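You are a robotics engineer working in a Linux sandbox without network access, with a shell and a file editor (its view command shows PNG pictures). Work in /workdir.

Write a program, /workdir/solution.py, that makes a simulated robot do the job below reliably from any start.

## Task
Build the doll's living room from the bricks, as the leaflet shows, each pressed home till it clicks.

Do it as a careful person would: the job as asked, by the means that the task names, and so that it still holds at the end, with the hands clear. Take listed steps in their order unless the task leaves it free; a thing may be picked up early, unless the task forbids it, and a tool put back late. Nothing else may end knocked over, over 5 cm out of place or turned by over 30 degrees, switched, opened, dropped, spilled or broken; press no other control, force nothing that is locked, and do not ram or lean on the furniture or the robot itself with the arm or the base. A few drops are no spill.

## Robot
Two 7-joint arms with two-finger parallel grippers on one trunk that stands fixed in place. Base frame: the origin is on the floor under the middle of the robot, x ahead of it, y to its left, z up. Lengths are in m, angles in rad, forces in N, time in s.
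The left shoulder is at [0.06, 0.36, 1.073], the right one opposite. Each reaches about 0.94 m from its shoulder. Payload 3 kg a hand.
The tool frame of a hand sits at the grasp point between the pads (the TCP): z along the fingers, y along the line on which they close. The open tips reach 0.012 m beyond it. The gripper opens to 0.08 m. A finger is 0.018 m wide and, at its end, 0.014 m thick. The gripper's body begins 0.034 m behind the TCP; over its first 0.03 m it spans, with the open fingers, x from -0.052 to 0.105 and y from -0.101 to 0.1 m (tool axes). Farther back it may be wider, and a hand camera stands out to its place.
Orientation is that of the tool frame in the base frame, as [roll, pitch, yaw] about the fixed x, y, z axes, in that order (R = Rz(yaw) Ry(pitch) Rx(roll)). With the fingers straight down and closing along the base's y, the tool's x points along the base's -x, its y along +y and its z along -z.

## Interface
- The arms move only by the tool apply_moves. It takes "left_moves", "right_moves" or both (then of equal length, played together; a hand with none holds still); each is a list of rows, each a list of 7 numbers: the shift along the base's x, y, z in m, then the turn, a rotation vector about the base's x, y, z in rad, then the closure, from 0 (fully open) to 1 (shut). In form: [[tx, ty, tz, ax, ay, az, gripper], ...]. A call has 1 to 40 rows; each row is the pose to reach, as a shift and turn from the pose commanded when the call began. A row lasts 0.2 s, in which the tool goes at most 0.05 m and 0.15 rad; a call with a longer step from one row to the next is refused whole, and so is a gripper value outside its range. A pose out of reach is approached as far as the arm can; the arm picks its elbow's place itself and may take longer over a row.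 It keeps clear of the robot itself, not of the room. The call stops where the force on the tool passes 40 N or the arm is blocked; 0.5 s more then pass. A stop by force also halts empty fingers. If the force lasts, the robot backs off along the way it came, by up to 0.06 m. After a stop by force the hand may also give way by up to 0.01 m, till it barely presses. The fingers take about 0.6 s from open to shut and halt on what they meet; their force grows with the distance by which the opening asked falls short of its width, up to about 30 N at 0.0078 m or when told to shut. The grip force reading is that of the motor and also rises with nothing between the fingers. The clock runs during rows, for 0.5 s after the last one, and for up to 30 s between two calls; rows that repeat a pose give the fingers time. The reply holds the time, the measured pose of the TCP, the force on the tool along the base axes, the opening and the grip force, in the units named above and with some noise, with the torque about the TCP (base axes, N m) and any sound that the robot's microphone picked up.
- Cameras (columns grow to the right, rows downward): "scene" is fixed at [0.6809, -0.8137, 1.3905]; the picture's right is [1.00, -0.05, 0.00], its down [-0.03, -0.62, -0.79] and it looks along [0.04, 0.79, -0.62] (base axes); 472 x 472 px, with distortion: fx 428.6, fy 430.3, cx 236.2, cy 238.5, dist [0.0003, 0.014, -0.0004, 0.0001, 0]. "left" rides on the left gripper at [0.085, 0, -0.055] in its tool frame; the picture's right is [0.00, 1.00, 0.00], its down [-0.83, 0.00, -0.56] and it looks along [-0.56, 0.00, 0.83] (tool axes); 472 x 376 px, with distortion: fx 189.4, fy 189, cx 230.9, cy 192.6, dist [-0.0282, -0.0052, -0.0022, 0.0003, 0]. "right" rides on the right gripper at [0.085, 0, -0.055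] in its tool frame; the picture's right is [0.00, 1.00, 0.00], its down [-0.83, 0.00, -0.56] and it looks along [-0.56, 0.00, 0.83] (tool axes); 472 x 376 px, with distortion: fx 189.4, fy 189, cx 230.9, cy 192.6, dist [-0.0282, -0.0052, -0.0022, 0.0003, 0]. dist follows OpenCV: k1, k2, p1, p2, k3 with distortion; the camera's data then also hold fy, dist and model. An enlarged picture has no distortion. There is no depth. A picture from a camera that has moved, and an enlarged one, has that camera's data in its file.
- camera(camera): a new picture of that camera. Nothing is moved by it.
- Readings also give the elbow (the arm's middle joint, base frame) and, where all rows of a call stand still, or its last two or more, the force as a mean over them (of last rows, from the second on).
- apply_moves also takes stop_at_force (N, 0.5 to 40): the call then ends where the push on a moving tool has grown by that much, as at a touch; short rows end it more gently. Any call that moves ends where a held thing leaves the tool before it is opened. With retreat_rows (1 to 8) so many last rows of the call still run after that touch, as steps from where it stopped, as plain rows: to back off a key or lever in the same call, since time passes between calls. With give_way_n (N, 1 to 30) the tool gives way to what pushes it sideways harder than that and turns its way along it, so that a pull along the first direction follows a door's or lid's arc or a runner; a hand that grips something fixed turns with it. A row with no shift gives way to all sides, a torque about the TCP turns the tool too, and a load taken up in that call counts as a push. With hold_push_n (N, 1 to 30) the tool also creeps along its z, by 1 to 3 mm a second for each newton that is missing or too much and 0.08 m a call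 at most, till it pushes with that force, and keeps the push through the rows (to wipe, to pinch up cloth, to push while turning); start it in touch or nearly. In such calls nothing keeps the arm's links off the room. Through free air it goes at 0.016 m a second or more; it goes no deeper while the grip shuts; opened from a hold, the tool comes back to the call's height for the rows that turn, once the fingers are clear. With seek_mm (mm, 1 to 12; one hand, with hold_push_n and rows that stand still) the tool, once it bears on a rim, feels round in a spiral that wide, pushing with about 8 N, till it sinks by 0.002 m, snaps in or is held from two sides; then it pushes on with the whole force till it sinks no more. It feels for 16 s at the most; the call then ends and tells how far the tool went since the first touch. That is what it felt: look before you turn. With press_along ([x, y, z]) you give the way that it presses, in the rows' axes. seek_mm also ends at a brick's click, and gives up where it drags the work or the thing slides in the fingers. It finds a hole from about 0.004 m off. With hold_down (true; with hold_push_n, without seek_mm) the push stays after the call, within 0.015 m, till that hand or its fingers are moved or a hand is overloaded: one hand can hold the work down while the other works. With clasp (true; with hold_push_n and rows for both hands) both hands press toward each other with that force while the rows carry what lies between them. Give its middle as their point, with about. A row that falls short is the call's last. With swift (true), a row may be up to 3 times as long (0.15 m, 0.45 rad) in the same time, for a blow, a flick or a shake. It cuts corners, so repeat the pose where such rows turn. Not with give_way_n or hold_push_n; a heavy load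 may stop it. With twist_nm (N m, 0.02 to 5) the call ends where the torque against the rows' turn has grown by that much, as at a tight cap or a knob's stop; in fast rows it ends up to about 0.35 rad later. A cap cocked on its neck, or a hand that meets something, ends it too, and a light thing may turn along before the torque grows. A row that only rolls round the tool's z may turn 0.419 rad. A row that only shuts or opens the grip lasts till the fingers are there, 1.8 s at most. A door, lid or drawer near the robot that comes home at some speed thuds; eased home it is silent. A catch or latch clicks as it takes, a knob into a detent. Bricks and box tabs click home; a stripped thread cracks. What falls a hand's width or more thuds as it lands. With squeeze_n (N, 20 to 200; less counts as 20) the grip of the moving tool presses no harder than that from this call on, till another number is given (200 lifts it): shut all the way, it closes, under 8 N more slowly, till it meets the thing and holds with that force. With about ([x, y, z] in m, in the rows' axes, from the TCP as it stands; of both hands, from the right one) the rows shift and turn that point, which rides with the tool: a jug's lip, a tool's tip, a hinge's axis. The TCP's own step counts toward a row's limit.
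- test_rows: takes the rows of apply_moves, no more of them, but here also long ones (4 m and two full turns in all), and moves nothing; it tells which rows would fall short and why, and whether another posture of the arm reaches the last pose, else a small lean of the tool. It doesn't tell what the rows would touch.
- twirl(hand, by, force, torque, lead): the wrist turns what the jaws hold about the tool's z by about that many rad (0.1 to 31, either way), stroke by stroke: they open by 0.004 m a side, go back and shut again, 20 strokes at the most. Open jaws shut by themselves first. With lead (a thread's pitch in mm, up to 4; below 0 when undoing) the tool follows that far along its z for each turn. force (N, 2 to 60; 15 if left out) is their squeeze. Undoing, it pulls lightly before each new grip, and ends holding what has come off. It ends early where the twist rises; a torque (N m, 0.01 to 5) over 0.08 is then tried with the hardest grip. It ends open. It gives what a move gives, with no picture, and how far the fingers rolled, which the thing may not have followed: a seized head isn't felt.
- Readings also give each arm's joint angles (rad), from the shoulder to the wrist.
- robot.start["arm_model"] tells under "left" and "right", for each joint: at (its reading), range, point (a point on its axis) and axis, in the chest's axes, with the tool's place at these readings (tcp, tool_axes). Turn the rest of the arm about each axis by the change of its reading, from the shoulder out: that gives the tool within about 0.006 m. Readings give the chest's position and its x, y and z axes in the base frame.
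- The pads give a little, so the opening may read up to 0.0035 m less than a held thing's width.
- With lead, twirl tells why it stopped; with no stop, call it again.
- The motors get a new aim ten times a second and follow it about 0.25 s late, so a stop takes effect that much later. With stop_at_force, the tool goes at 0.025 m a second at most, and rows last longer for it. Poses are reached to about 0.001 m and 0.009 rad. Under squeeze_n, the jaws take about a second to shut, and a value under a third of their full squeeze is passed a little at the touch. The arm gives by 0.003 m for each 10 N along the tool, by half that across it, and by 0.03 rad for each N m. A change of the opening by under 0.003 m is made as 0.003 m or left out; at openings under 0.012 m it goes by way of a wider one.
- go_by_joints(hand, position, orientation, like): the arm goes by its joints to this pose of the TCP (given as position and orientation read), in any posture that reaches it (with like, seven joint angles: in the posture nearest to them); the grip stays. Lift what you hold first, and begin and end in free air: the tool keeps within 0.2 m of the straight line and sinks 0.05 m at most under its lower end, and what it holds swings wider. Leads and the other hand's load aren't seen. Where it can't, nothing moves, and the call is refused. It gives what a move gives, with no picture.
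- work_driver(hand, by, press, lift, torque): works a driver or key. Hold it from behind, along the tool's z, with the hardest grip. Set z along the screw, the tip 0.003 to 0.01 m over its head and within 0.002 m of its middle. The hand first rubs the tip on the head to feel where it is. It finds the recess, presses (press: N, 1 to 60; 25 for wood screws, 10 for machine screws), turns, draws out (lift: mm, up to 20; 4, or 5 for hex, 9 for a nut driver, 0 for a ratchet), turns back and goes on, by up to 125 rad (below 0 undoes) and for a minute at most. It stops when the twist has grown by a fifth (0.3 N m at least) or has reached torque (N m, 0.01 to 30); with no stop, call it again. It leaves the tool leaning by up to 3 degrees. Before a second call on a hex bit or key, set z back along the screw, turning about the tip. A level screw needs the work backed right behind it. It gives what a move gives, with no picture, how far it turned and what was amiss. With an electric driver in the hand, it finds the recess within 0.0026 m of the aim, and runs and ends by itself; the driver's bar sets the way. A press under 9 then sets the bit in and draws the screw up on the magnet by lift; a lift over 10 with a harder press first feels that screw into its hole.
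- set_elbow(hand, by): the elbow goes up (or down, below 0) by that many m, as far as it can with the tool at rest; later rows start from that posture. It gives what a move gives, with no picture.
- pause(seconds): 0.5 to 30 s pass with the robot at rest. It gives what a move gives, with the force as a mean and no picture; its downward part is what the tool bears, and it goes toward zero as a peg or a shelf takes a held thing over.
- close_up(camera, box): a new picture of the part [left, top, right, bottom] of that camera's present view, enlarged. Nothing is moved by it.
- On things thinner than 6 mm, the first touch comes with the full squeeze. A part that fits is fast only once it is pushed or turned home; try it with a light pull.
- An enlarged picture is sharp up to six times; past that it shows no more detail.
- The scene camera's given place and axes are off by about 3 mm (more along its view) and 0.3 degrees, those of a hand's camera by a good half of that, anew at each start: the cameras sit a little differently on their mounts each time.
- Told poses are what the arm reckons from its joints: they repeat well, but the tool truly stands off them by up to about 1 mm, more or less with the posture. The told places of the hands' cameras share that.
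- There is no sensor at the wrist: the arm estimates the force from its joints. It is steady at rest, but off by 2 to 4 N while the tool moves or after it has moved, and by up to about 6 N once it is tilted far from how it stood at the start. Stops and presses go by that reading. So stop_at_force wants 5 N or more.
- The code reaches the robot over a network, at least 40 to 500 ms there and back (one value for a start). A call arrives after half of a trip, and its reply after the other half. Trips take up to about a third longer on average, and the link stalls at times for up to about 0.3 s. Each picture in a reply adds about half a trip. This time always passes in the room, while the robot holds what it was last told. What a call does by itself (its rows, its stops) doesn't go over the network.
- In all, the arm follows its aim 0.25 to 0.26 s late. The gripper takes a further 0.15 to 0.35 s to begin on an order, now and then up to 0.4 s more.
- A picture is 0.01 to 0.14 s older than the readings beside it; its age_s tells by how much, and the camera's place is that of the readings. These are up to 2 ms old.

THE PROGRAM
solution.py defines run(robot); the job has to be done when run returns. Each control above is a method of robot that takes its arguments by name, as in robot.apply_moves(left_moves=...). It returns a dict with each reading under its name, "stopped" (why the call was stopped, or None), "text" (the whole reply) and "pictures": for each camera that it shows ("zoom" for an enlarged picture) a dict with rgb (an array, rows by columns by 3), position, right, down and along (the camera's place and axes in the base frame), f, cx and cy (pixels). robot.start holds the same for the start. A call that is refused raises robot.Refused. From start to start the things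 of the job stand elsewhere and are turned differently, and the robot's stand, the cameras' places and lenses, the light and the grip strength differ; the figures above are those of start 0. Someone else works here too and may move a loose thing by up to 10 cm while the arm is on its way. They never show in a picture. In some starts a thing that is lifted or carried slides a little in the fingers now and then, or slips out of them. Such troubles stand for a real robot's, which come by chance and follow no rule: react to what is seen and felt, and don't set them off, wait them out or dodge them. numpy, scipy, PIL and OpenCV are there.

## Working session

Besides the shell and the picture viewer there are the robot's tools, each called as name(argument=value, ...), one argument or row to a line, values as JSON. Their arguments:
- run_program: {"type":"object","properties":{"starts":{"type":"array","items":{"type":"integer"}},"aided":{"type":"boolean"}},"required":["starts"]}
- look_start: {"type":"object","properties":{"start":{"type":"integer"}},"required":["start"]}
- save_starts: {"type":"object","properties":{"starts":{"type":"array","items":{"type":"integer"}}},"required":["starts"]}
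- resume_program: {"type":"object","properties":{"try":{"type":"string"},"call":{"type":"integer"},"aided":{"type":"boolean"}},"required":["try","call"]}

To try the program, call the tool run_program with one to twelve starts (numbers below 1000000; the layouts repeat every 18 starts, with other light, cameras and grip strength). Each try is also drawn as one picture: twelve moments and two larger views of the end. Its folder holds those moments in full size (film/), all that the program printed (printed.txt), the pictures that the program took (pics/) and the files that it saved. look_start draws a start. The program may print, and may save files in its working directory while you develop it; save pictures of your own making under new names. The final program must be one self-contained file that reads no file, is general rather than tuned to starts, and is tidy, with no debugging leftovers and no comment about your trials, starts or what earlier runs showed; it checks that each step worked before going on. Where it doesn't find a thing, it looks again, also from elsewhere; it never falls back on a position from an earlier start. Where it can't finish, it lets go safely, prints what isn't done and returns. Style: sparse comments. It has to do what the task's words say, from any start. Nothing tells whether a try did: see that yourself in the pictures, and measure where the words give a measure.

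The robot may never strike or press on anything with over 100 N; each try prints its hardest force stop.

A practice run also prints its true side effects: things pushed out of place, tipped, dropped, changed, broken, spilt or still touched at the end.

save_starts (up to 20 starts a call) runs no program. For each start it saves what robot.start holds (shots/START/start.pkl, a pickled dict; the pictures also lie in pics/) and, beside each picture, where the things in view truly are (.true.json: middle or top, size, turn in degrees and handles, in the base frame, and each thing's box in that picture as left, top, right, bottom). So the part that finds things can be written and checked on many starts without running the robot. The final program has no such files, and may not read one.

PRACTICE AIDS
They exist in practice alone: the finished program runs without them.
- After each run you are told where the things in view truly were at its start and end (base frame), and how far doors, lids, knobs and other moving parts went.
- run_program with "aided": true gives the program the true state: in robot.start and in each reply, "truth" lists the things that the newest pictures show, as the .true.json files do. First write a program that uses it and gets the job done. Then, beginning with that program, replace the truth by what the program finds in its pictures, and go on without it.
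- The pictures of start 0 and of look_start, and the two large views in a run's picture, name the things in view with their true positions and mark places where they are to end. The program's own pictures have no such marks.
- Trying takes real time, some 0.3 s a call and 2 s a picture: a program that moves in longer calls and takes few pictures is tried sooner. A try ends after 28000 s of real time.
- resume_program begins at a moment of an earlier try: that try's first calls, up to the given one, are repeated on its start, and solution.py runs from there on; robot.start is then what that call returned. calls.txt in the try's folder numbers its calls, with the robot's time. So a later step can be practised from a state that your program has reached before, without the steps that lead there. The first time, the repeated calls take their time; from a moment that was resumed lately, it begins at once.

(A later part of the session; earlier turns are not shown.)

```bash
cd /workdir && cat src/50_scene*
```

```text
TABLE_GUESS = 0.75
LOOK_OUTS = ((0.72, 0.26), (0.7, 0.08), (0.72, 0.44), (0.56, 0.26), (0.8, 0.3))
ON_MAT = (0.01, 0.01, 0.001, 0.003, 0.003, 0.3)
FREE = (0.01, 0.01, 0.01, 0.02, 0.02, 0.1)
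IN_GRIP = (0.002, 0.002, 0.0015, 0.004, 0.004, 0.05)
SLID = (0.002, 0.01, 0.01, 0.3, 0.01, 0.05)


def apart(A, B):
    return np.linalg.norm(A[:2, 3] - B[:2, 3])


def near(piece, others, within):
    return any(apart(piece.T, other.T) < within for other in others)


def alone(kind):
    return [(kind, np.eye(4))]


def block(kind, T):
    return Solid(T, half_size(kind), full_height(kind), kind.round)


class Scene:
    """What is known of the mat, the model on its plate and the loose pieces."""

    def __init__(self):
        self.floor = TABLE_GUESS
        self.plate = None
        self.parts = alone(BASE)
        self.loose = []
        self.mat = np.zeros((0, 2))

    def on_floor(self, T):
        return level((*T[:2, 3], self.floor), yaw_of(T))

    def top(self):
        return self.floor + max([BRICK + STUD_H] + [frame[2, 3] + full_height(kind) for kind, frame in self.parts])

    def built(self, plate=None):
        return [block(kind, (self.plate if plate is None else plate) @ frame) for kind, frame in self.parts]

    def topmost(self):
        """The built pieces whose middle nothing stands on."""
        solids = self.built(np.eye(4))
        return [(kind, frame) for kind, frame in self.parts[1:]
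                if clearance(carry(frame, [(0, 0, full_height(kind) + 0.001)]), solids, -1) > 0]

    def lying(self, but=None):
        return [block(piece.kind, piece.T) for piece in self.loose if piece is not but]

    def forget(self, kind, T):
        self.loose = [piece for piece in self.loose if piece.kind != kind or apart(piece.T, T) > 0.014]

    def inset(self, xy):
        """How far a point lies inside the mat's edge."""
        return cv2.pointPolygonTest(self.mat.astype(np.float32), (float(xy[0]), float(xy[1])), True)

    def over_plate(self, T):
        return (np.abs((inverse(self.plate) @ T)[:2, 3]) < half_size(BASE) + 0.008).all()

    def cover(self, hand):
        return hand.cover() + (solids_of(hand.load.kind, hand.pose @ hand.load.T) if hand.load else [])

    def colours(self, hand, view):
        if hand.balance is None:
            hand.balance = mat_colour(view)
        return seen_colours(view, 100 * MAT_RGB if hand.balance is None else hand.balance, self.cover(hand))

    def plan(self, hand, view):
        return Plan(view, *self.colours(hand, view), self.floor, self.mat if len(self.mat) else None)

    def track_plate(self, hand, view, guess, sigma=ON_MAT, shift=0.007, yaw=0.05, least=0.5):
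        """Finds the plate near guess; false if the picture's edges or colours don't bear that out."""
        rise = 0.004 * (sigma is FREE)
        T, score = fit(view, self.parts, self.on_floor(guess), sigma, (shift, shift, rise), yaw, cover=self.cover(hand))
        if score < least or colour_misfit(view, self.colours(hand, view)[0], self.parts, T) > 0.02:
            return False
        self.plate = T
        return True

    def spot_plate(self, hand, view):
        """Finds the plate anywhere in a wide picture."""
        plan = self.plan(hand, view)
        if self.plate is None:
            guess = plan.bare_plate()
            if guess is None:
                return False
            self.floor = guess[2, 3]
            if self.track_plate(hand, view, guess, FREE):
                self.floor = self.plate[2, 3]
            return self.plate is not None
        guess, share = plan.model(self.parts)
        return share > 0.3 and self.track_plate(hand, view, guess, FREE)

    def see_plate(self, hand, view):
        return (self.plate is not None and self.track_plate(hand, view, self.plate)) or self.spot_plate(hand, view)

    def identify(self, hand, view, piece):
        """The piece as its edges show it, and how well they do."""
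        kinds, tries = [kind for kind in LOOSE_KINDS if alike(kind, piece.kind)], []
        for kind in kinds:
            ray = view.eye - carry(piece.T, (0, 0, piece.kind.height))
            guess = self.on_floor(shifted(piece.T, ray * (kind.height - piece.kind.height) / ray[2]))
            yaw = np.pi / 4 if kind.nx == kind.ny else 0.3
            T, score = fit(view, alone(kind), guess, ON_MAT, (0.012, 0.012, 0), yaw, cover=hand.cover())
            if len(kinds) > 1 and not kind.studs:
                score *= blankness(view, kind, T) ** 2
            tries.append((Piece(kind, T, piece.rest), score))
        return max(tries, key=lambda t: t[1])

    def scan(self, hand, view):
        """Brings the list of loose pieces up to date from a wide picture; returns those seen sharply."""
        plan = self.plan(hand, view)
        plan.erase(self.parts, self.plate)
        sharp, vague, kept = [], [], []
        for coarse in plan.pieces():
            piece, score = self.identify(hand, view, coarse)
            likely = self.inset(coarse.T[:2, 3]) > 0 and not self.over_plate(coarse.T)
            if score > (0.6 if likely else 0.75):
                sharp.append(piece)
            elif likely:
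                vague.append(piece if score > 0.4 else coarse)
        for old in self.loose:
            if near(old, sharp, 0.02):
                continue
            if near(old, vague, 0.03) or not plan.sees(old.T[:2, 3], np.linalg.norm(half_size(old.kind)) + 0.015):
                kept.append(old)
            else:
                piece, score = self.identify(hand, view, old)
                sharp += [piece] * int(score > 0.65 and not near(piece, sharp, 0.02))
        self.loose = sharp + kept + [piece for piece in vague if not near(piece, kept, 0.03)]
        return sharp

    def widen_mat(self, hand, view):
        seen = Plan(view, *self.colours(hand, view), self.floor).mat_outline()
        if len(seen):
            self.mat = cv2.convexHull(np.vstack([self.mat, seen]).astype(np.float32))[:, 0].astype(float)

    def see_load(self, hand, view):
        """Measures how the held piece sits in the fingers; false if it isn't seen there."""
        kind = hand.load.kind
        cover = hand.cover() + self.built()
        guess = hand.pose @ hand.load.T
        T, score = fit(view, alone(kind), guess, SLID, (0.001, 0.003, 0.002), 0.02, cover=cover)
        if score < 0.75:
            wide = fit(view, alone(kind), guess, SLID, (0.001, 0.012, 0.01), roll=0.45, cover=cover)
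            T, score = max((T, score), wide, key=lambda t: t[1])
        moved = inverse(guess) @ T
        if abs(turn_of(moved)[0]) < 0.03:
            # One picture tells distance poorly, so unless the piece has slid what was known counts too.
            start, slid = pose(T[:3, 3], turn_of(guess)), np.linalg.norm(moved[:3, 3]) > 0.003
            T, score = fit(view, alone(kind), start, IN_GRIP, cover=cover, prior=start if slid else guess)
        if score < 0.55:
            return False
        hand.load = hand.load._replace(T=inverse(hand.pose) @ T)
        return True

    def unseen_parts(self, hand, view):
        """The built pieces that should show in this picture and don't."""
        edges = Edges(view, self.parts, self.plate, hand.cover())
        found, due = (np.bincount(edges.owners, w, len(self.parts)) for w in (edges.agreement(self.plate), edges.weights))
        return [kind for (kind, _), a, b in zip(self.parts, found, due) if b > 20 and a < 0.35 * b]

    def see_seat(self, hand, kind, frame):
        """The pose, relative to its seat, of a piece that has been let go there; None if it isn't seen."""
        seat = self.plate @ frame
        view = hand.look(carry(seat, (0, 0, kind.height / 2)), 0.075)
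        T, score = fit(view, self.parts, self.on_floor(self.plate), ON_MAT, (0.005, 0.005, 0), 0.04,
                       cover=hand.cover() + solids_of(kind, seat))
        if score < 0.7:
            raise Setback("the base plate is not seen plainly")
        self.plate, seat = T, T @ frame
        cover = hand.cover() + self.built()
        T, score = fit(view, alone(kind), seat, (0.002, 0.002, 0.004, 0.05, 0.05, 0.05), (0.006, 0.006, 0.005), 0.05, cover=cover)
        return inverse(seat) @ T if score > 0.62 else None
```

```bash
cd /workdir && cat src/60_job* debug_tail.py
```

```text
LEANS = np.radians([0, 12, 22, 32, 42])
SPREAD = 0.066
HOVER = STUD_H + 0.0015
ATTEMPTS = 8
Grasp = namedtuple("Grasp", "cost hand piece tool width gap final")
Load = namedtuple("Load", "kind T width")
Seating = namedtuple("Seating", "hand frame fast")


def seat_of(kind, row, column, bricks):
    return pose(((row + (kind.nx - BASE.nx) / 2) * PITCH, ((BASE.ny - kind.ny) / 2 - column) * PITCH, FLAT + bricks * BRICK))


def tips_at(position, heading, lean=0.0):
    """The tool's pose with the lowest edge of its fingertips at the height of position."""
    return level(np.add(position, (0, 0, TIP * np.cos(lean) + 0.009 * np.sin(lean))), heading) @ DOWN @ pose(turn=(0, lean, 0))


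def grip_on(kind, lean=0.0):
    """The tool's pose in the frame of a piece that it grips across the piece's x."""
    return tips_at((0, 0, 0.0025 if kind.height == FLAT else 0.008), -np.pi / 2, lean)


def tips_on(kind):
    return tips_at((0, 0, full_height(kind)), -np.pi / 2)


def quarter_turn(quarters):
    return level((0, 0, 0), quarters * np.pi / 2)


def upright(position, heading):
    return level(position, heading) @ DOWN


class Builder:
    def __init__(self, robot):
        self.ear = Ear()
        self.hands = [Hand(robot, "left", self.ear), Hand(robot, "right", self.ear)]
        self.scene = Scene()
        self.todo = [(kind, seat_of(kind, *place)) for _, kind, *place in LEAFLET]
        self.active = None
        self.seating = None
        self.pulled = np.zeros(3)

    # Getting about

    def safe_height(self, hand):
        below = hand.pose[2, 3] - carry(hand.pose @ hand.load.T, hull_points(hand.load.kind))[:, 2].min() if hand.load else 0
        return self.scene.top() + max(below, TIP) + 0.012

    def travel(self, hand, goal, above=None):
        """Takes the hand to goal, or to so much over the safe height above it."""
        if self.active not in (None, hand):
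            self.park(self.active)
        self.active = hand
        hand.travel(goal if above is None else raised(goal, self.safe_height(hand) + above), self.safe_height(hand))

    def park(self, hand):
        hand.gap = 0 if hand.load else FULL_GAP
        hand.travel(upright((0.6, 0.42 * hand.side, self.scene.floor + 0.24), hand.heading(hand.aim)), self.safe_height(hand))

    def look_outs(self, hands):
        for (x, y), hand in itertools.product(LOOK_OUTS, hands):
            self.travel(hand, hand.within_reach(upright((x, y * hand.side, self.scene.floor + 0.23), 0)))
            yield hand, hand.look()

    def find_plate(self, sights):
        """The first of these pictures that shows the plate."""
        for hand, view in sights:
            if self.scene.see_plate(hand, view):
                return view
        raise Setback("the base plate is not to be seen")

    def take_stock(self, hand):
        """Brings plate and pieces up to date, from here if the plate shows."""
        self.scene.scan(hand, self.find_plate(itertools.chain([(hand, hand.look())], self.look_outs([hand]))))

    # Before building

    def survey(self, hand):
        view = self.find_plate(self.look_outs([hand]))
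        self.scene.widen_mat(hand, view)
        self.scene.scan(hand, view)

    def calibrate(self, hand):
        """Measures the camera's mount on the plate, from three sides and by touch."""
        scene = self.scene
        self.make_reachable(hand, *next(job for job in self.todo if job[1][1, 3] * hand.side > 0))
        cameras, sightings = [], []
        for heading in (-np.pi, -np.pi / 2, 0):
            place = scene.plate[:3, 3] + (-0.01, 0.02 * hand.side, 0.12)
            self.travel(hand, hand.within_reach(upright(place, heading * hand.side)))
            view = hand.look(scene.plate[:3, 3], 0.13)
            if not scene.track_plate(hand, view, scene.plate, FREE):
                raise Setback("the base plate has moved")
            cameras.append(view.told)
            sightings.append(inverse(view.frame) @ scene.plate)
        _, spot = self.contact([hand], np.zeros(3))
        floor = scene.plate[2, 3] + self.touch_studs(hand, level(scene.plate[:3, 3], yaw_of(scene.plate)) @ spot)
        hand.rise(self.safe_height(hand))
        fix, misfit = solve_mount(cameras, sightings, floor)
        if misfit > 3.5:
            raise Setback("the views of the base plate disagree")
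        hand.adjust(fix, scene.floor - floor)

    # Sliding the plate

    def serves(self, plate, hand, kind, seat):
        """Whether this hand can press the piece home with the plate there."""
        return hand.slack(plate @ seat @ grip_on(kind)) > 0 and self.scene.inset((plate @ seat)[:2, 3]) > 0.016

    def likely_hand(self, kind, seat):
        sides = {np.sign(p.T[1, 3] - self.scene.plate[1, 3]) for p in self.scene.loose if p.kind == kind}
        side = sides.pop() if len(sides) == 1 else np.sign(seat[1, 3])
        return self.hands[0 if side > 0 else 1]

    def in_the_way(self, shift):
        """The loose pieces that the plate would come too near on this slide."""
        rim = carry(self.scene.plate, at_height(grid(half_size(BASE), 0.008), 0))
        swept = np.vstack([rim + share * shift for share in (0.5, 1)])
        return [piece for piece, solid in zip(self.scene.loose, self.scene.lying())
                if clearance(swept, [solid], -1) < np.clip(clearance(rim, [solid], -1) - 0.002, 0.004, 0.012)]

    def make_reachable(self, hand, kind, seat):
        """Slides the plate, if it has to, to where this piece and as many of the next as can be are in reach."""
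        scene = self.scene
        jobs = [(hand, kind, seat)] + [(self.likely_hand(*job), *job) for job in self.todo[1:]]

        def worth(shift):
            corners = [shifted(scene.plate, shift + 0.004 * np.array(d)) for d in ((1, 1, 0), (1, -1, 0), (-1, 0, 0))]
            served = itertools.takewhile(lambda job: all(self.serves(plate, *job) for plate in corners), jobs)
            return len(list(served)) - 20 * np.linalg.norm(shift + self.pulled)

        for _ in range(5):
            if self.serves(scene.plate, hand, kind, seat):
                return
            shifts = [s for s in grid((0.22, 0.15, 0), 0.01) if self.serves(shifted(scene.plate, s), hand, kind, seat)
                      and scene.inset((scene.plate[:3, 3] + s)[:2]) > 0.022]
            if not shifts:
                break
            shift = next((s for s in sorted(shifts, key=worth, reverse=True) if not self.in_the_way(s)), None)
            if shift is None:
                self.clear_away(self.in_the_way(min(shifts, key=np.linalg.norm)))
            else:
                self.slide_plate(shift)
        raise Setback("the base plate can't be brought within reach")

    def contact(self, hands, shift):
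        """A hand and its pose, in the plate's frame, with the spread fingers on free studs and able to follow shift."""
        scene, options = self.scene, []
        for hand, along, across, heading, lean in itertools.product(
                hands, spread(0.032, 0.032), spread(0.048, PITCH), (0, np.pi), LEANS[:-1]):
            spot = tips_at((along, across, full_height(BASE)), heading, lean)
            tool = scene.on_floor(scene.plate) @ spot
            if all(hand.reaches(T) and scene.inset(T[:2, 3]) > 0.016 for T in (tool, shifted(tool, shift))):
                turn = abs(hand.heading(tool) - hand.heading(hand.pose))
                options.append((20 * abs(across) + 40 * abs(along) + 12 * lean + 0.1 * turn + 0.5 * (hand is not self.active), hand, spot))
        for _, hand, spot in sorted(options, key=lambda option: option[0]):
            points = hand_points(scene.on_floor(scene.plate) @ spot, SPREAD)
            if clearance(points, scene.built()[1:] + scene.lying(), -1) > 0.004:
                return hand, spot
        raise Setback("the base plate is out of reach")

    def touch_studs(self, hand, tool):
        """Sets the spread fingers on the plate's studs; returns how much higher than expected they are felt."""
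        hand.gap = SPREAD
        self.travel(hand, tool, 0)
        if not hand.feel(shifted(tool, (0, 0, -0.009))) or abs(hand.pose[2, 3] - tool[2, 3]) > 0.007:
            raise Setback("the base plate is not felt where it was seen")
        return hand.pose[2, 3] - tool[2, 3] - 0.0003

    def slide_plate(self, shift):
        scene = self.scene
        hand, spot = self.contact(self.hands, shift)
        goal = shifted(scene.plate, shift)
        self.watch_plate(hand, spot)
        shift = (goal - scene.plate)[:3, 3] * (1, 1, 0)
        self.touch_studs(hand, scene.on_floor(scene.plate) @ spot)
        hand.move(shifted(hand.aim, shift), 0.008, hold_push_n=6, press_along=[0, 0, -1])
        hand.rise(self.safe_height(hand))
        scene.plate = goal
        self.pulled += shift
        self.watch_plate(hand, spot)

    def watch_plate(self, hand, spot):
        """Finds the plate from above a spot on it."""
        expected = self.scene.plate
        hand.gap = SPREAD
        self.travel(hand, self.scene.on_floor(expected) @ spot, 0.03)
        self.take_stock(hand)
        if apart(expected, self.scene.plate) > 0.015:
            raise Setback("the base plate has moved")

    # Fetching a piece

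    def best_grasp(self, hand, piece):
        kind, others = piece.kind, self.scene.built() + self.scene.lying(but=piece)
        others = [solid for solid in others if apart(solid.frame, piece.T) < 0.3]
        grasps = []
        for quarters, lean, spare in itertools.product(range(4), LEANS, (0.008, 0.004)):
            T = level(piece.T[:3, 3], yaw_of(piece.T)) @ quarter_turn(quarters)
            tool, width = T @ grip_on(kind, lean), 2 * half_size(kind)[quarters % 2]
            if width + 2 * spare > FULL_GAP or not hand.reaches(tool):
                continue
            room = clearance(hand_points(tool, width + 2 * spare), others, self.scene.floor)
            if room > 0.001:
                square = quarters % 2 == 0 or kind.nx == kind.ny
                final = square and lean == 0
                cost = (3 * (not final) + 2 * lean + 150 * (0.008 - spare) + 300 * max(0.004 - room, 0)
                        + 0.1 * abs(hand.heading(tool) + hand.side * np.pi / 2) + 0.05 * abs(hand.heading(tool) - hand.heading(hand.pose)))
                grasps.append(Grasp(cost, hand, piece._replace(T=T if square else piece.T), tool, width, width + 2 * spare, final))
        return min(grasps, key=lambda grasp: grasp.cost, default=None)

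    def grasps(self, pieces):
        return list(filter(None, (self.best_grasp(hand, piece) for piece in pieces for hand in self.hands)))

    def choose(self, kind, seat):
        """The handiest grasp of a piece of this kind, looking around if none is known."""
        scene, sights = self.scene, self.look_outs(self.hands)

        def cost(grasp):
            across = grasp.hand.side * (grasp.tool[1, 3] - scene.plate[1, 3]) < 0
            return (grasp.cost + 20 * (grasp.piece.kind != kind) + 6 * (grasp.hand.side * seat[1, 3] < 0) + 4 * across
                    + apart(grasp.tool, scene.plate))

        while True:
            known = [piece for piece in scene.loose if alike(piece.kind, kind)]
            grasps = self.grasps(known)
            if grasps:
                return min(grasps, key=cost)
            hand, view = next(sights, (None, None))
            if hand is None:
                break
            scene.widen_mat(hand, view)
            scene.see_plate(hand, view)
            scene.scan(hand, view)
        if known:
            self.clear_away([piece for piece in scene.loose if piece.kind != kind and near(piece, known, 0.08)])
        raise Setback(f"no {kind.name} is to be had")

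    def pick(self, kind, grasp):
        """Looks again from close above, then takes the piece; returns the grasp as it was made."""
        hand, scene = grasp.hand, self.scene
        for height in (0.055, 0.08, 0.04, 0.1):
            hand.gap = grasp.gap
            self.travel(hand, shifted(grasp.tool, (0, 0, height)), 0)
            sharp = scene.scan(hand, hand.look())
            there = [piece for piece in scene.loose if piece.kind == kind and apart(piece.T, grasp.piece.T) < 0.02]
            if not there:
                break
            if near(there[0], sharp, 0.001):
                grasp = self.best_grasp(hand, there[0])
                if grasp is None:
                    raise Setback(f"the {kind.name} can't be gripped")
                if np.linalg.norm(turn_of(grasp.tool @ inverse(hand.pose))) < 0.35:
                    self.take(grasp)
                    scene.forget(kind, grasp.piece.T)
                    return grasp
        scene.forget(kind, grasp.piece.T)
        raise Setback(f"the {kind.name} is no longer there")

    def take(self, grasp):
        hand = grasp.hand
        hand.gap = grasp.gap
        hand.move(raised(grasp.tool, grasp.piece.T[2, 3] + BRICK + STUD_H + TIP + 0.008), 0.02)
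        if hand.feel(grasp.tool):
            raise Setback("the fingers met something on the way down")
        self.grip(hand, grasp.piece.kind, grasp.piece.T, grasp.width)

    def grip(self, hand, kind, T, width):
        gap = hand.gap
        hand.set_gap(0)
        if not -0.004 < hand.opening - width < 0.002:
            hand.set_gap(gap)
            raise Setback(f"the grip on the {kind.name} missed")
        held = inverse(hand.here()) @ level(T[:3, 3], yaw_of(T))
        held[1, 3] = 0
        hand.load = Load(kind, held, width)

    def release(self, hand):
        hand.set_gap(hand.load.width + 0.008)
        hand.load = None

    def free_spot(self, hand):
        """A place on the mat near the hand where its load can be put down and taken up again upright."""
        scene, (kind, held, width) = self.scene, hand.load
        now = scene.on_floor(hand.pose @ held)
        others = scene.built() + scene.lying()
        radius = np.linalg.norm(half_size(kind))
        rim = at_height(np.vstack([outline(kind), outline(kind) / 2 + np.roll(outline(kind), 1, 0) / 2, [(0, 0)]]), 0)
        for room, offset in itertools.product((0.03, 0.02, 0.008), sorted(grid((0.36, 0.36, 0), 0.012), key=np.linalg.norm)):
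            T = shifted(now, offset)
            if scene.inset(T[:2, 3]) < radius or hand.slack(T @ grip_on(kind)) < 0.01 or not hand.reaches(T @ inverse(held)):
                continue
            points = carry(T, rim)
            if (clearance(points, others, -1) > room and clearance(points, scene.built(), -1) > 2.5 * room
                    and clearance(hand_points(T @ inverse(held), width + 0.01), others, -1) > 0.004):
                return T
        raise Setback("there is no free place on the mat")

    def put_down(self, hand):
        for _ in range(3):
            self.travel(hand, self.free_spot(hand) @ inverse(hand.load.T), 0.02)
            view = hand.look()
            self.scene.see_load(hand, view)
            self.scene.scan(hand, view)
            T = self.free_spot(hand)
            if apart(T, hand.pose @ hand.load.T) < 0.03:
< truncated lines 312-342 >
...he turns that look the same, the one with room for the tool and the camera on the hand's own side."""
        options = []
        for quarters in range(0, 4, 1 if kind.nx == kind.ny else 2):
            turned = seat @ quarter_turn(quarters)
            there = self.scene.plate @ shifted(turned, (0, 0, STUD_H)) @ tool
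            room = clearance(hand_points(there, gap), self.scene.built() + self.scene.lying(), -1)
            turn = abs(hand.heading(there) + hand.side * np.pi / 2)
            options.append((turn + 10 * (room < 0.001) + 20 * (not hand.reaches(there)), turned))
        return min(options, key=lambda option: option[0])[1]

    def aside(self, kind, seat):
        """A small shift that keeps a piece off its neighbours on the way down."""
        shift = np.zeros(3)
        for other, frame in self.scene.parts:
            between = seat[:3, 3] - frame[:3, 3]
            gaps = np.abs(between[:2]) - half_size(kind) - half_size(other)
            if abs(between[2]) < 0.001 and gaps.min() < -0.002 < gaps.max() < 0.002:
                shift[gaps.argmax()] = 0.0018 * np.sign(between[gaps.argmax()])
        return shift

    def hovering(self, hand, frame, aside=(0, 0, 0)):
        return self.scene.plate @ shifted(frame, np.add(aside, (0, 0, HOVER))) @ inverse(hand.load.T)

    def check_load(self, hand, view):
        kind = hand.load.kind
        if not self.scene.see_load(hand, view):
            raise Setback(f"the {kind.name} is not seen in the fingers")
        slid = grip_on(kind) @ hand.load.T
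        if abs(slid[1, 3]) > 0.007 or abs(slid[2, 3]) > 0.0013 + 0.2 * kind.height or tilt_of(slid) > 0.12:
            raise Setback(f"the {kind.name} has slid in the fingers")

    def bring(self, hand, seat):
        """Carries the piece to just over its studs; returns the seat, turned as the piece will go on."""
        scene, (kind, held, width) = self.scene, hand.load
        frame, aside = self.way_round(hand, kind, seat, inverse(held), width + 0.008), self.aside(kind, seat)
        self.travel(hand, self.hovering(hand, frame, aside), 0)
        view = hand.look((scene.plate @ frame)[:3, 3], 0.11)
        self.check_load(hand, view)
        if not scene.track_plate(hand, view, scene.plate, least=0.6):
            raise Setback("the base plate has moved")
        self.travel(hand, self.hovering(hand, frame, aside), 0)
        if hand.feel(self.hovering(hand, frame, aside)):
            raise Setback(f"the {kind.name} met something on the way down")
        return frame

    def line_up(self, hand, frame):
        """Sets the piece square over its studs by close pictures; returns how high it then hangs."""
        scene, kind = self.scene, hand.load.kind
        for allowed in np.linspace(0.0004, 0.0011, 10):
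            view = hand.look(carry(hand.pose @ hand.load.T, (0, 0, kind.height / 2)), 0.07)
            self.check_load(hand, view)
            if not scene.track_plate(hand, view, scene.plate, shift=0.003, yaw=0.02, least=0.68):
                raise Setback("the base plate is not seen plainly")
            seat = scene.plate @ frame
            off = inverse(seat) @ hand.pose @ hand.load.T
            askew = abs(yaw_of(off)) > 0.006 + allowed / 0.1
            if tilt_of(off) > 0.012 + allowed / 0.06:
                hand.aim = hand.pose
                hand.move(shifted(self.hovering(hand, frame), (0, 0, 0.001)), 0.002)
            elif askew or np.linalg.norm(off[:2, 3]) > allowed:
                shift = (0, 0, HOVER) - off[:3, 3]
                hand.nudge(seat[:3, :3] @ (shift * (1, 1, abs(shift[2]) > 0.0009)), -yaw_of(off) * askew)
            else:
                return off[2, 3]
        raise Setback(f"the {kind.name} can't be lined up")

    def set_on(self, hand, seat):
        """Puts the piece on its studs and presses; it is let go only once it has entered them."""
        frame, kind = self.bring(hand, seat), hand.load.kind
        height = self.line_up(hand, frame)
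        fast = self.ear.fast
        self.seating = Seating(hand, frame, fast)
        entered = hand.press(height - 0.0028, 17) or self.ear.fast > fast or hand.seek()
        # Beside a tile the fingertips come down on studs, so it is pressed home from on top.
        if self.ear.fast == fast and kind.studs:
            entered |= hand.press(0, 33)
        if self.ear.fast == fast and not entered:
            self.seating = None
            raise Setback(f"the {kind.name} does not go onto its studs")
        self.release(hand)

    def inspect(self, hand, kind, frame):
        """The pose of the piece relative to its seat, or None if it isn't seen there from two sides."""
        for turn, height in ((0, 0.03), (0.7, 0.05)):
            tool = self.scene.plate @ frame @ level((0, 0, height), turn * hand.side) @ grip_on(kind)
            hand.rise(tool[2, 3])
            hand.gap = max(hand.gap, 0.04)
            if apart(tool, hand.pose) > 0.02 or turn:
                self.travel(hand, tool)
            elif hand.opening < 0.01:
                hand.set_gap(hand.gap)
            off = self.scene.see_seat(hand, kind, frame)
            if off is not None:
                return off
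        return None

    def press_top(self, hand, kind, frame):
        hand.set_gap(0)
        hand.move(shifted(self.scene.plate @ frame @ tips_on(kind), (0, 0, 0.007)), 0.01)
        hand.press(0.004, 34)

    def take_off(self, hand, kind, T):
        width = 2 * half_size(kind)[0]
        tool = level(T[:3, 3], yaw_of(T)) @ grip_on(kind)
        hand.gap = width + 0.008
        hand.move(raised(tool, hand.pose[2, 3]), 0.01)
        hand.feel(tool)
        self.grip(hand, kind, T, width)

    def make_fast(self, kind, seat):
        """Sees that the piece that was set on is home, presses it on top if not, and takes it off if it sits wrong."""
        hand, frame, fast = self.seating
        for presses_left in (2, 1, 0):
            off = self.inspect(hand, kind, frame)
            centred = off is not None and np.linalg.norm(off[:2, 3]) < 0.002
            sunk = centred and off[2, 3] < 0.0014 and tilt_of(off) < 0.045
            if not (centred and presses_left) or (sunk and self.ear.fast > fast):
                break
            self.press_top(hand, kind, frame)
        if self.ear.fast <= fast and not sunk:
            if off is not None:
                self.take_off(hand, kind, self.scene.plate @ frame @ off)
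            self.seating = None
            raise Setback(f"the {kind.name} did not go home")
        self.seating = None
        self.scene.parts.append((kind, seat))

    def add(self, kind, seat):
        if self.seating is None:
            self.set_on(self.fetch(kind, seat), seat)
        self.make_fast(kind, seat)

    def reopen(self, kind, seat):
        """Puts a built piece back on the list, as one that has just been set on."""
        hand = self.hands[0 if seat[1, 3] > 0 else 1]
        self.make_reachable(hand, kind, seat)
        self.scene.parts = [part for part in self.scene.parts if part[1] is not seat]
        self.todo.insert(0, (kind, seat))
        self.seating = Seating(hand, self.way_round(hand, kind, seat, tips_on(kind), 0), self.ear.fast)

    def add_next(self):
        self.persist(self.add, *self.todo[0])
        self.todo.pop(0)

    def mend(self):
        """If fewer pieces are fast than are built, presses on the topmost, the latest first, till that is made good."""
        for part in reversed(self.scene.topmost()):
            if self.ear.fast < len(self.scene.parts) - 1:
                self.persist(self.reopen, *part)
                self.add_next()
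        self.ear.fast = len(self.scene.parts) - 1

    # The whole job

    def recover(self):
        """Gets clear, looks at how things stand and empties the hand."""
        hand = self.active
        if hand.load and (self.seating or hand.opening < hand.load.width - 0.005):
            self.release(hand)
        hand.rise(self.safe_height(hand))
        hand.move(hand.within_reach(raised(hand.aim, self.scene.floor + 0.15)), 0.02)
        if len(self.scene.mat):
            self.take_stock(hand)
        if hand.load:
            self.put_down(hand)

    def persist(self, step, *arguments):
        """Does a step, starting it anew after each setback."""
        for attempt in range(1, ATTEMPTS + 1):
            try:
                if attempt > 1:
                    self.recover()
                return step(*arguments)
            except Setback as setback:
                if attempt == ATTEMPTS:
                    raise
                print("trying again:", setback)

    def check_model(self):
        scene, hand = self.scene, self.active
        hand.gap = FULL_GAP
        self.travel(hand, hand.within_reach(upright(scene.plate[:3, 3] + (-0.01, 0, 0.14), 0)))
        view = hand.look(scene.plate[:3, 3], 0.13)
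        if not scene.track_plate(hand, view, scene.plate):
            raise Setback("the model is not seen where it was built")
        for kind in scene.unseen_parts(hand, view):
            print("not seen in its place:", kind.name)

    def build(self):
        for hand in self.hands:
            self.park(hand)
        for step, hand in itertools.product((self.survey, self.calibrate), self.hands):
            self.persist(step, hand)
        while self.todo:
            self.add_next()
            self.mend()
        if np.linalg.norm(self.pulled) > 0.035 and not self.in_the_way(-self.pulled):
            with contextlib.suppress(Setback):
                self.slide_plate(-self.pulled)
        self.persist(self.check_model)

    def withdraw(self):
        """Leaves the hands empty and clear, as far as that can be done."""
        for hand in self.hands:
            for step in ([self.recover] if hand.load else []) + [functools.partial(self.park, hand)]:
                try:
                    step()
                except (Setback, hand.robot.Refused) as trouble:
                    print("while withdrawing:", trouble)


def run(robot):
    builder = Builder(robot)
    try:
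        builder.build()
    except (Setback, robot.Refused) as trouble:
        print("stopped:", trouble)
    finally:
        builder.withdraw()
    if builder.todo:
        print(f"not built: the last {len(builder.todo)} pieces of the leaflet, from the {builder.todo[0][0].name} on")
    else:
        print("the living room is built")


import time as _time, pickle as _pickle, traceback as _tb
_LOG = []
_STATE = []
_T = [0.0, 0]
def _log(*a):
    _LOG.append('%6.1f #%d ' % (_T[0], _T[1]) + ' '.join(str(x) for x in a))
def _six(T):
    return '[%s | %s]' % (' '.join('%.2f' % v for v in T[:3, 3] * 1000), ' '.join('%.2f' % v for v in np.degrees(turn_of(T))))
class _Spy:
    def __init__(self, robot):
        self._r = robot; self.start = robot.start; self.Refused = robot.Refused
    def __getattr__(self, name):
        f = getattr(self._r, name)
        def g(**kw):
            r = f(**kw); _T[1] += 1
            _T[0] = r.get('time_s', _T[0])
            extra = [l for l in r['text'].split('\n') if l.startswith(('heard', 'stopped'))]
            if name == 'apply_moves':
                h = 'left' if 'left_moves' in kw else 'right'; rows = kw[h + '_moves']
                _log('  mv', h[0], len(rows), np.round(np.array(rows[-1][:3]) * 1000, 1), np.round(np.degrees(rows[-1][3:6]), 1), '->', r[h + '_position'], 'F', r[h + '_contact_force'], 'o', r[h + '_opening'], r[h + '_grasp_force'], {k: v for k, v in kw.items() if 'moves' not in k} or '', extra or '')
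            else:
                _log('  ' + name, kw, extra or '')
            return r
        return g
_fit = fit
def fit(view, parts, guess, sigma, *a, **k):
    T, s = _fit(view, parts, guess, sigma, *a, **k)
    import sys
    who = sys._getframe(1).f_code.co_name
    if who != 'identify': _log('    fit', who, parts[0][0].name, _six(inverse(guess) @ T), '%.2f' % s)
    return T, s
_cm = colour_misfit
def colour_misfit(*a):
    v = _cm(*a); _log('    misfit %.4f' % v); return v
_sm = solve_mount
def solve_mount(*a):
    v = _sm(*a); _log('    mount', _six(v[0]), '%.2f' % v[1], 'floor %.4f' % a[2]); return v
def _wrap(cls, name, before=None, after=None):
    f = getattr(cls, name)
    def g(self, *a, **k):
        if before: _log(name, before(self, *a))
        try:
            v = f(self, *a, **k)
        except Setback as e:
            if not hasattr(e, 'told'): e.told = 1; _log('SETBACK in', name, e)
            raise
        if after: _log('   ', name, '=>', after(self, v, *a))
        return v
    setattr(cls, name, g)
_wrap(Builder, 'add', lambda s, k, seat: '======== %d %s %s' % (20 - len(s.todo), k.name, _six(seat)))
_wrap(Builder, 'pick', lambda s, k, g: '%s %s cost %.2f final %s gap %.3f heading %.0f tilt %.0f' % (g.hand.name, _six(g.piece.T), g.cost, g.final, g.gap, np.degrees(g.hand.heading(g.tool)), np.degrees(tilt_of(g.tool @ DOWN))))
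_wrap(Builder, 'slide_plate', lambda s, v: '%s from %s' % (v, _six(s.scene.plate)), lambda s, r, v: _six(s.scene.plate))
for _n in ('reopen', 'put_down', 'set_on', 'recover', 'calibrate', 'take_stock', 'take_off', 'clear_away', 'make_fast', 'check_model', 'survey', 'withdraw'): _wrap(Builder, _n, lambda s, *a: '')
_wrap(Hand, 'seek', lambda s: '', lambda s, v: v)
_wrap(Hand, 'press', lambda s, *a: str(a), lambda s, v, *a: v)
_wrap(Scene, 'see_load', None, lambda s, v, h, view: '%s %s' % (v, _six(grip_on(h.load.kind) @ h.load.T)))
_wrap(Builder, 'line_up', None, lambda s, v, h, f: 'off ' + _six(inverse(s.scene.plate @ f) @ h.pose @ h.load.T))
_wrap(Builder, 'contact', None, lambda s, v, *a: v[0].name + _six(v[1] @ DOWN))
_wrap(Scene, 'see_seat', None, lambda s, v, *a: None if v is None else _six(v))
_wrap(Scene, 'identify', None, lambda s, v, h, view, p: '%s %.0f %.0f %.0f z %.1f d %.1f %.2f' % (v[0].kind.name, v[0].T[0, 3] * 1000, v[0].T[1, 3] * 1000, np.degrees(yaw_of(v[0].T)), (v[0].T[2, 3] - s.floor) * 1000, apart(p.T, v[0].T) * 1000, v[1]))
_look = Hand.look
_B = []
def _look2(self, *a, **k):
    v = _look(self, *a, **k); s = _B[0].scene
    _STATE.append(dict(call=_T[1], hand=self.name, fix=self.fix, lift=self.lift, pose=self.pose, opening=self.opening, balance=self.balance, load=self.load and (self.load.kind.name, *self.load[1:]), plate=s.plate, floor=s.floor, mat=s.mat, n=len(s.parts), loose=[(p.kind.name, *p[1:]) for p in s.loose]))
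    return v
Hand.look = _look2
_init = Builder.__init__
def _init2(self, robot):
    _B.append(self); _init(self, robot)
Builder.__init__ = _init2
_run = run
def run(robot):
    np.set_printoptions(suppress=True, linewidth=200)
    t = _time.time()
    try:
        _run(_Spy(robot))
    except Exception:
        _log(_tb.format_exc()); print(_tb.format_exc()[-500:])
    print('clicks', _B[0].ear.fast, 'pulled', _B[0].pulled.round(3))
    open('log.txt', 'w').write('\n'.join(_LOG) + '\n'); _pickle.dump(_STATE, open('state.pkl', 'wb'))
    print('sim %.0f real %.0f' % (_T[0], _time.time() - t))
```

```bash
cd /workdir && cat rp.py ed.py lg.sh brief.py dbg.py seat.py; ls runs; ls runs/013_start117 runs/013_start117/film; ls runs/013_start117/pics | tail -20
```

```text
from dbg import *
import glob,u,sys
KIND={k.name:k for k in LOOSE_KINDS}
SEATS=[(BASE,np.eye(4))]+[(k,seat_of(k,*p)) for _,k,*p in LEAFLET]
def files(run): return [f for f in sorted(glob.glob(f'/workdir/runs/{run}/pics/*.png'),key=lambda f:int(f.split('/')[-1].split('_')[0])) if '/000_' not in f]
def states(run): return pickle.load(open(f'/workdir/runs/{run}/state.pkl','rb'))
def at(run,call):
    S=states(run); F=files(run); F=F[len(F)-len(S):]; i=[s['call'] for s in S].index(call); s=S[i]
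    h=Hand.__new__(Hand); h.name=s['hand']; h.pose=s['pose']; h.opening=s['opening']; h.balance=s['balance']; h.fix=s['fix']
    h.load=s['load'] and Load(KIND[s['load'][0]],*s['load'][1:3])
    sc=Scene(); sc.floor=s['floor']; sc.plate=s['plate']; sc.mat=s['mat']; sc.parts=SEATS[:s['n']]; sc.loose=[Piece(KIND[p[0]],*p[1:]) for p in s['loose']]
    return sc,h,View(u.load(F[i]),s['fix'],s.get('lift',0))
if __name__=='__main__':
    ims=[at(sys.argv[1],int(c))[2].rgb for c in sys.argv[2:]]
    montage(ims,'v/a.png',min(3,len(ims)),1 if len(ims)>2 else 1.5)
def sub(f,a,b,n=1):
    s=open(f).read(); assert a in s,(f,a); open(f,'w').write(s.replace(a,b) if n==0 else s.replace(a,b,n))
def between(f,a,b,new):
    s=open(f).read(); i=s.index(a); j=s.index(b,i) if b else len(s); open(f,'w').write(s[:i]+new+s[j:])
G='src/10_geometry.py'; V='src/20_vision.py'; C='src/30_colour.py'; H='src/40_hand.py'; S='src/50_scene.py'; J='src/60_job.py'; D='debug_tail.py'
#!/bin/bash
awk -v a=$2 -v b=$3 '{n=substr($2,2)+0} n>=a && n<=b' /workdir/runs/$1/log.txt | sed 's/-0\. /0 /g; s/{.stop_at_force.: 7}/G/; s/stopped in row.*as much as was asked.*/TOUCH/; s/  */ /g' | cut -c1-${4:-150}
import sys,re
for run in sys.argv[1:]:
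    L=open(f'/workdir/runs/{run}/log.txt').read().split('\n'); out=[]; cur=''; pressing=False
    for l in L:
        m=re.match(r'\s*([\d.]+) #(\d+) (.*)',l)
        if not m: continue
        t,c,r=m.groups(); r=r.strip()
        if r.startswith('add ====='): out.append(cur); cur='#%s %s'%(c,r[13:r.index('[')])
        elif r.startswith('pick'): cur+=r.split()[1][0].upper()+('' if 'True' in r else '(lean)')+' '
        elif r.startswith(('slide_plate [','put_down','take_off','clear_away','reopen','seek =>')): cur+='<%s #%s> '%(r[:26].strip(),c)
        elif r.startswith('SETBACK'): cur+='<<%s #%s>> '%(r[11:],c)
        elif r.startswith('fit'):
            s=float(r.split()[-1])
            if s<0.75: cur+='%s:%.2f#%s '%(r.split()[1][-5:],s,c)
        elif r.startswith('close_up'): cur+='z'
        elif r.startswith('see_load =>'): load=r[r.index('['):]
        elif r.startswith('line_up =>'): off=r[15:]
        elif r.startswith('press ('): pressing=True; cur+=' '+(off if 'off' in dir() else '')+' P['; off=''
        elif r.startswith('press =>'): pressing=False; cur+='] '
        elif pressing and r.startswith('mv'):
            z=re.search(r'-> \[.*?, .*?, (.*?)\] F \[(.*?), (.*?), (.*?)\]',r); cur+='%.1f/%.0f%s '%(float(z[1])*1000-745.8,float(z[4]),'!'*r.count('click'))
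        elif r.startswith('see_seat =>'): cur+='S'+r[12:]+' '
        elif 'heard' in r or ('stopped' in r and 'as much as' not in r): cur+='{%s #%s} '%(r[r.rindex('[',0,r.index('heard' if 'heard' in r else 'stopped')):][:110],c)
    out.append(cur); print(run); print('\n'.join(out))
import pickle,numpy as np,cv2,time
from lib import *
from showlog import grid as montage
def draw(view,parts,T,cover=(),k=2,im=None):
    e=Edges(view,parts,T,cover)
    if im is None: im=cv2.resize(view.rgb,None,fx=k,fy=k,interpolation=cv2.INTER_CUBIC)
    if len(e.points)==0: return im
    ok=e.agreement(T)>0.2
    for p,o in zip(view.project(carry(T,e.points)),ok):
        cv2.circle(im,(int((p[0]+.5)*k*8-4),int((p[1]+.5)*k*8-4)),8,(0,255,255) if o else (255,0,255),-1,cv2.LINE_AA,3)
    return im
def six(T): return np.round(np.append(T[:3,3]*1000,np.degrees(turn_of(T))),2)
np.set_printoptions(suppress=True,linewidth=160)
RUNS=['007_start0','008_start5','008_start10','008_start29']
def logs(r): return pickle.load(open(f'/workdir/runs/{r}/log.pkl','rb'))
PAL=np.array([(0,0,0),(60,60,90),(90,130,90),(150,150,150),(255,255,255),(210,190,120),(220,0,0),(0,60,255),(100,50,10),(255,150,0),(0,255,0),(255,120,200)],np.uint8)
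from rp import *
ims=[]
for a in sys.argv[1:]:
    r,c=a.split(':'); sc,h,v=at(r,int(c)); cover=sc.cover(h); n=len(sc.parts); kind,frame=SEATS[n]
    seat=sc.plate@frame
    ims.append(cv2.resize(v.rgb,None,fx=2,fy=2,interpolation=cv2.INTER_CUBIC))
    T,s=fit(v,sc.parts,sc.on_floor(sc.plate),ON_MAT,(0.003,0.003,0.002),0.02,cover=cover+([] if h.load else solids_of(kind,seat))); print(a,s)
    im=draw(v,sc.parts,T,cover+([] if h.load else solids_of(kind,seat)))
    ims.append(im)
montage(ims,'v/a.png',2,0.9)
002_start1
003_start11
004_start11
005_start11
006_start11
007_start0
008_start10
008_start29
008_start5
009_start11
010_start0
010_start10
010_start11
010_start5
011_start10
011_start101
011_start102
011_start103
011_start104
011_start105
012_start101
013_start108
013_start109
013_start110
013_start111
013_start112
013_start113
013_start114
013_start115
013_start116
013_start117
013_start124
013_start125
runs/013_start117:
calls.txt
film
film.png
log.txt
pics
printed.txt
solution.py
state.pkl

runs/013_start117/film:
00_0s.png
01_40s.png
02_83s.png
03_122s.png
04_178s.png
05_250s.png
06_402s.png
07_554s.png
08_726s.png
09_852s.png
10_999s.png
11_1163s.png
687_left.json
687_left.png
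690_right.json
690_right.png
694_left.json
694_left.png
697_right.json
697_right.png
700_left.json
700_left.png
703_right.json
703_right.png
706_left.json
706_left.png
709_right.json
709_right.png
712_left.json
712_left.png
715_right.json
715_right.png
```

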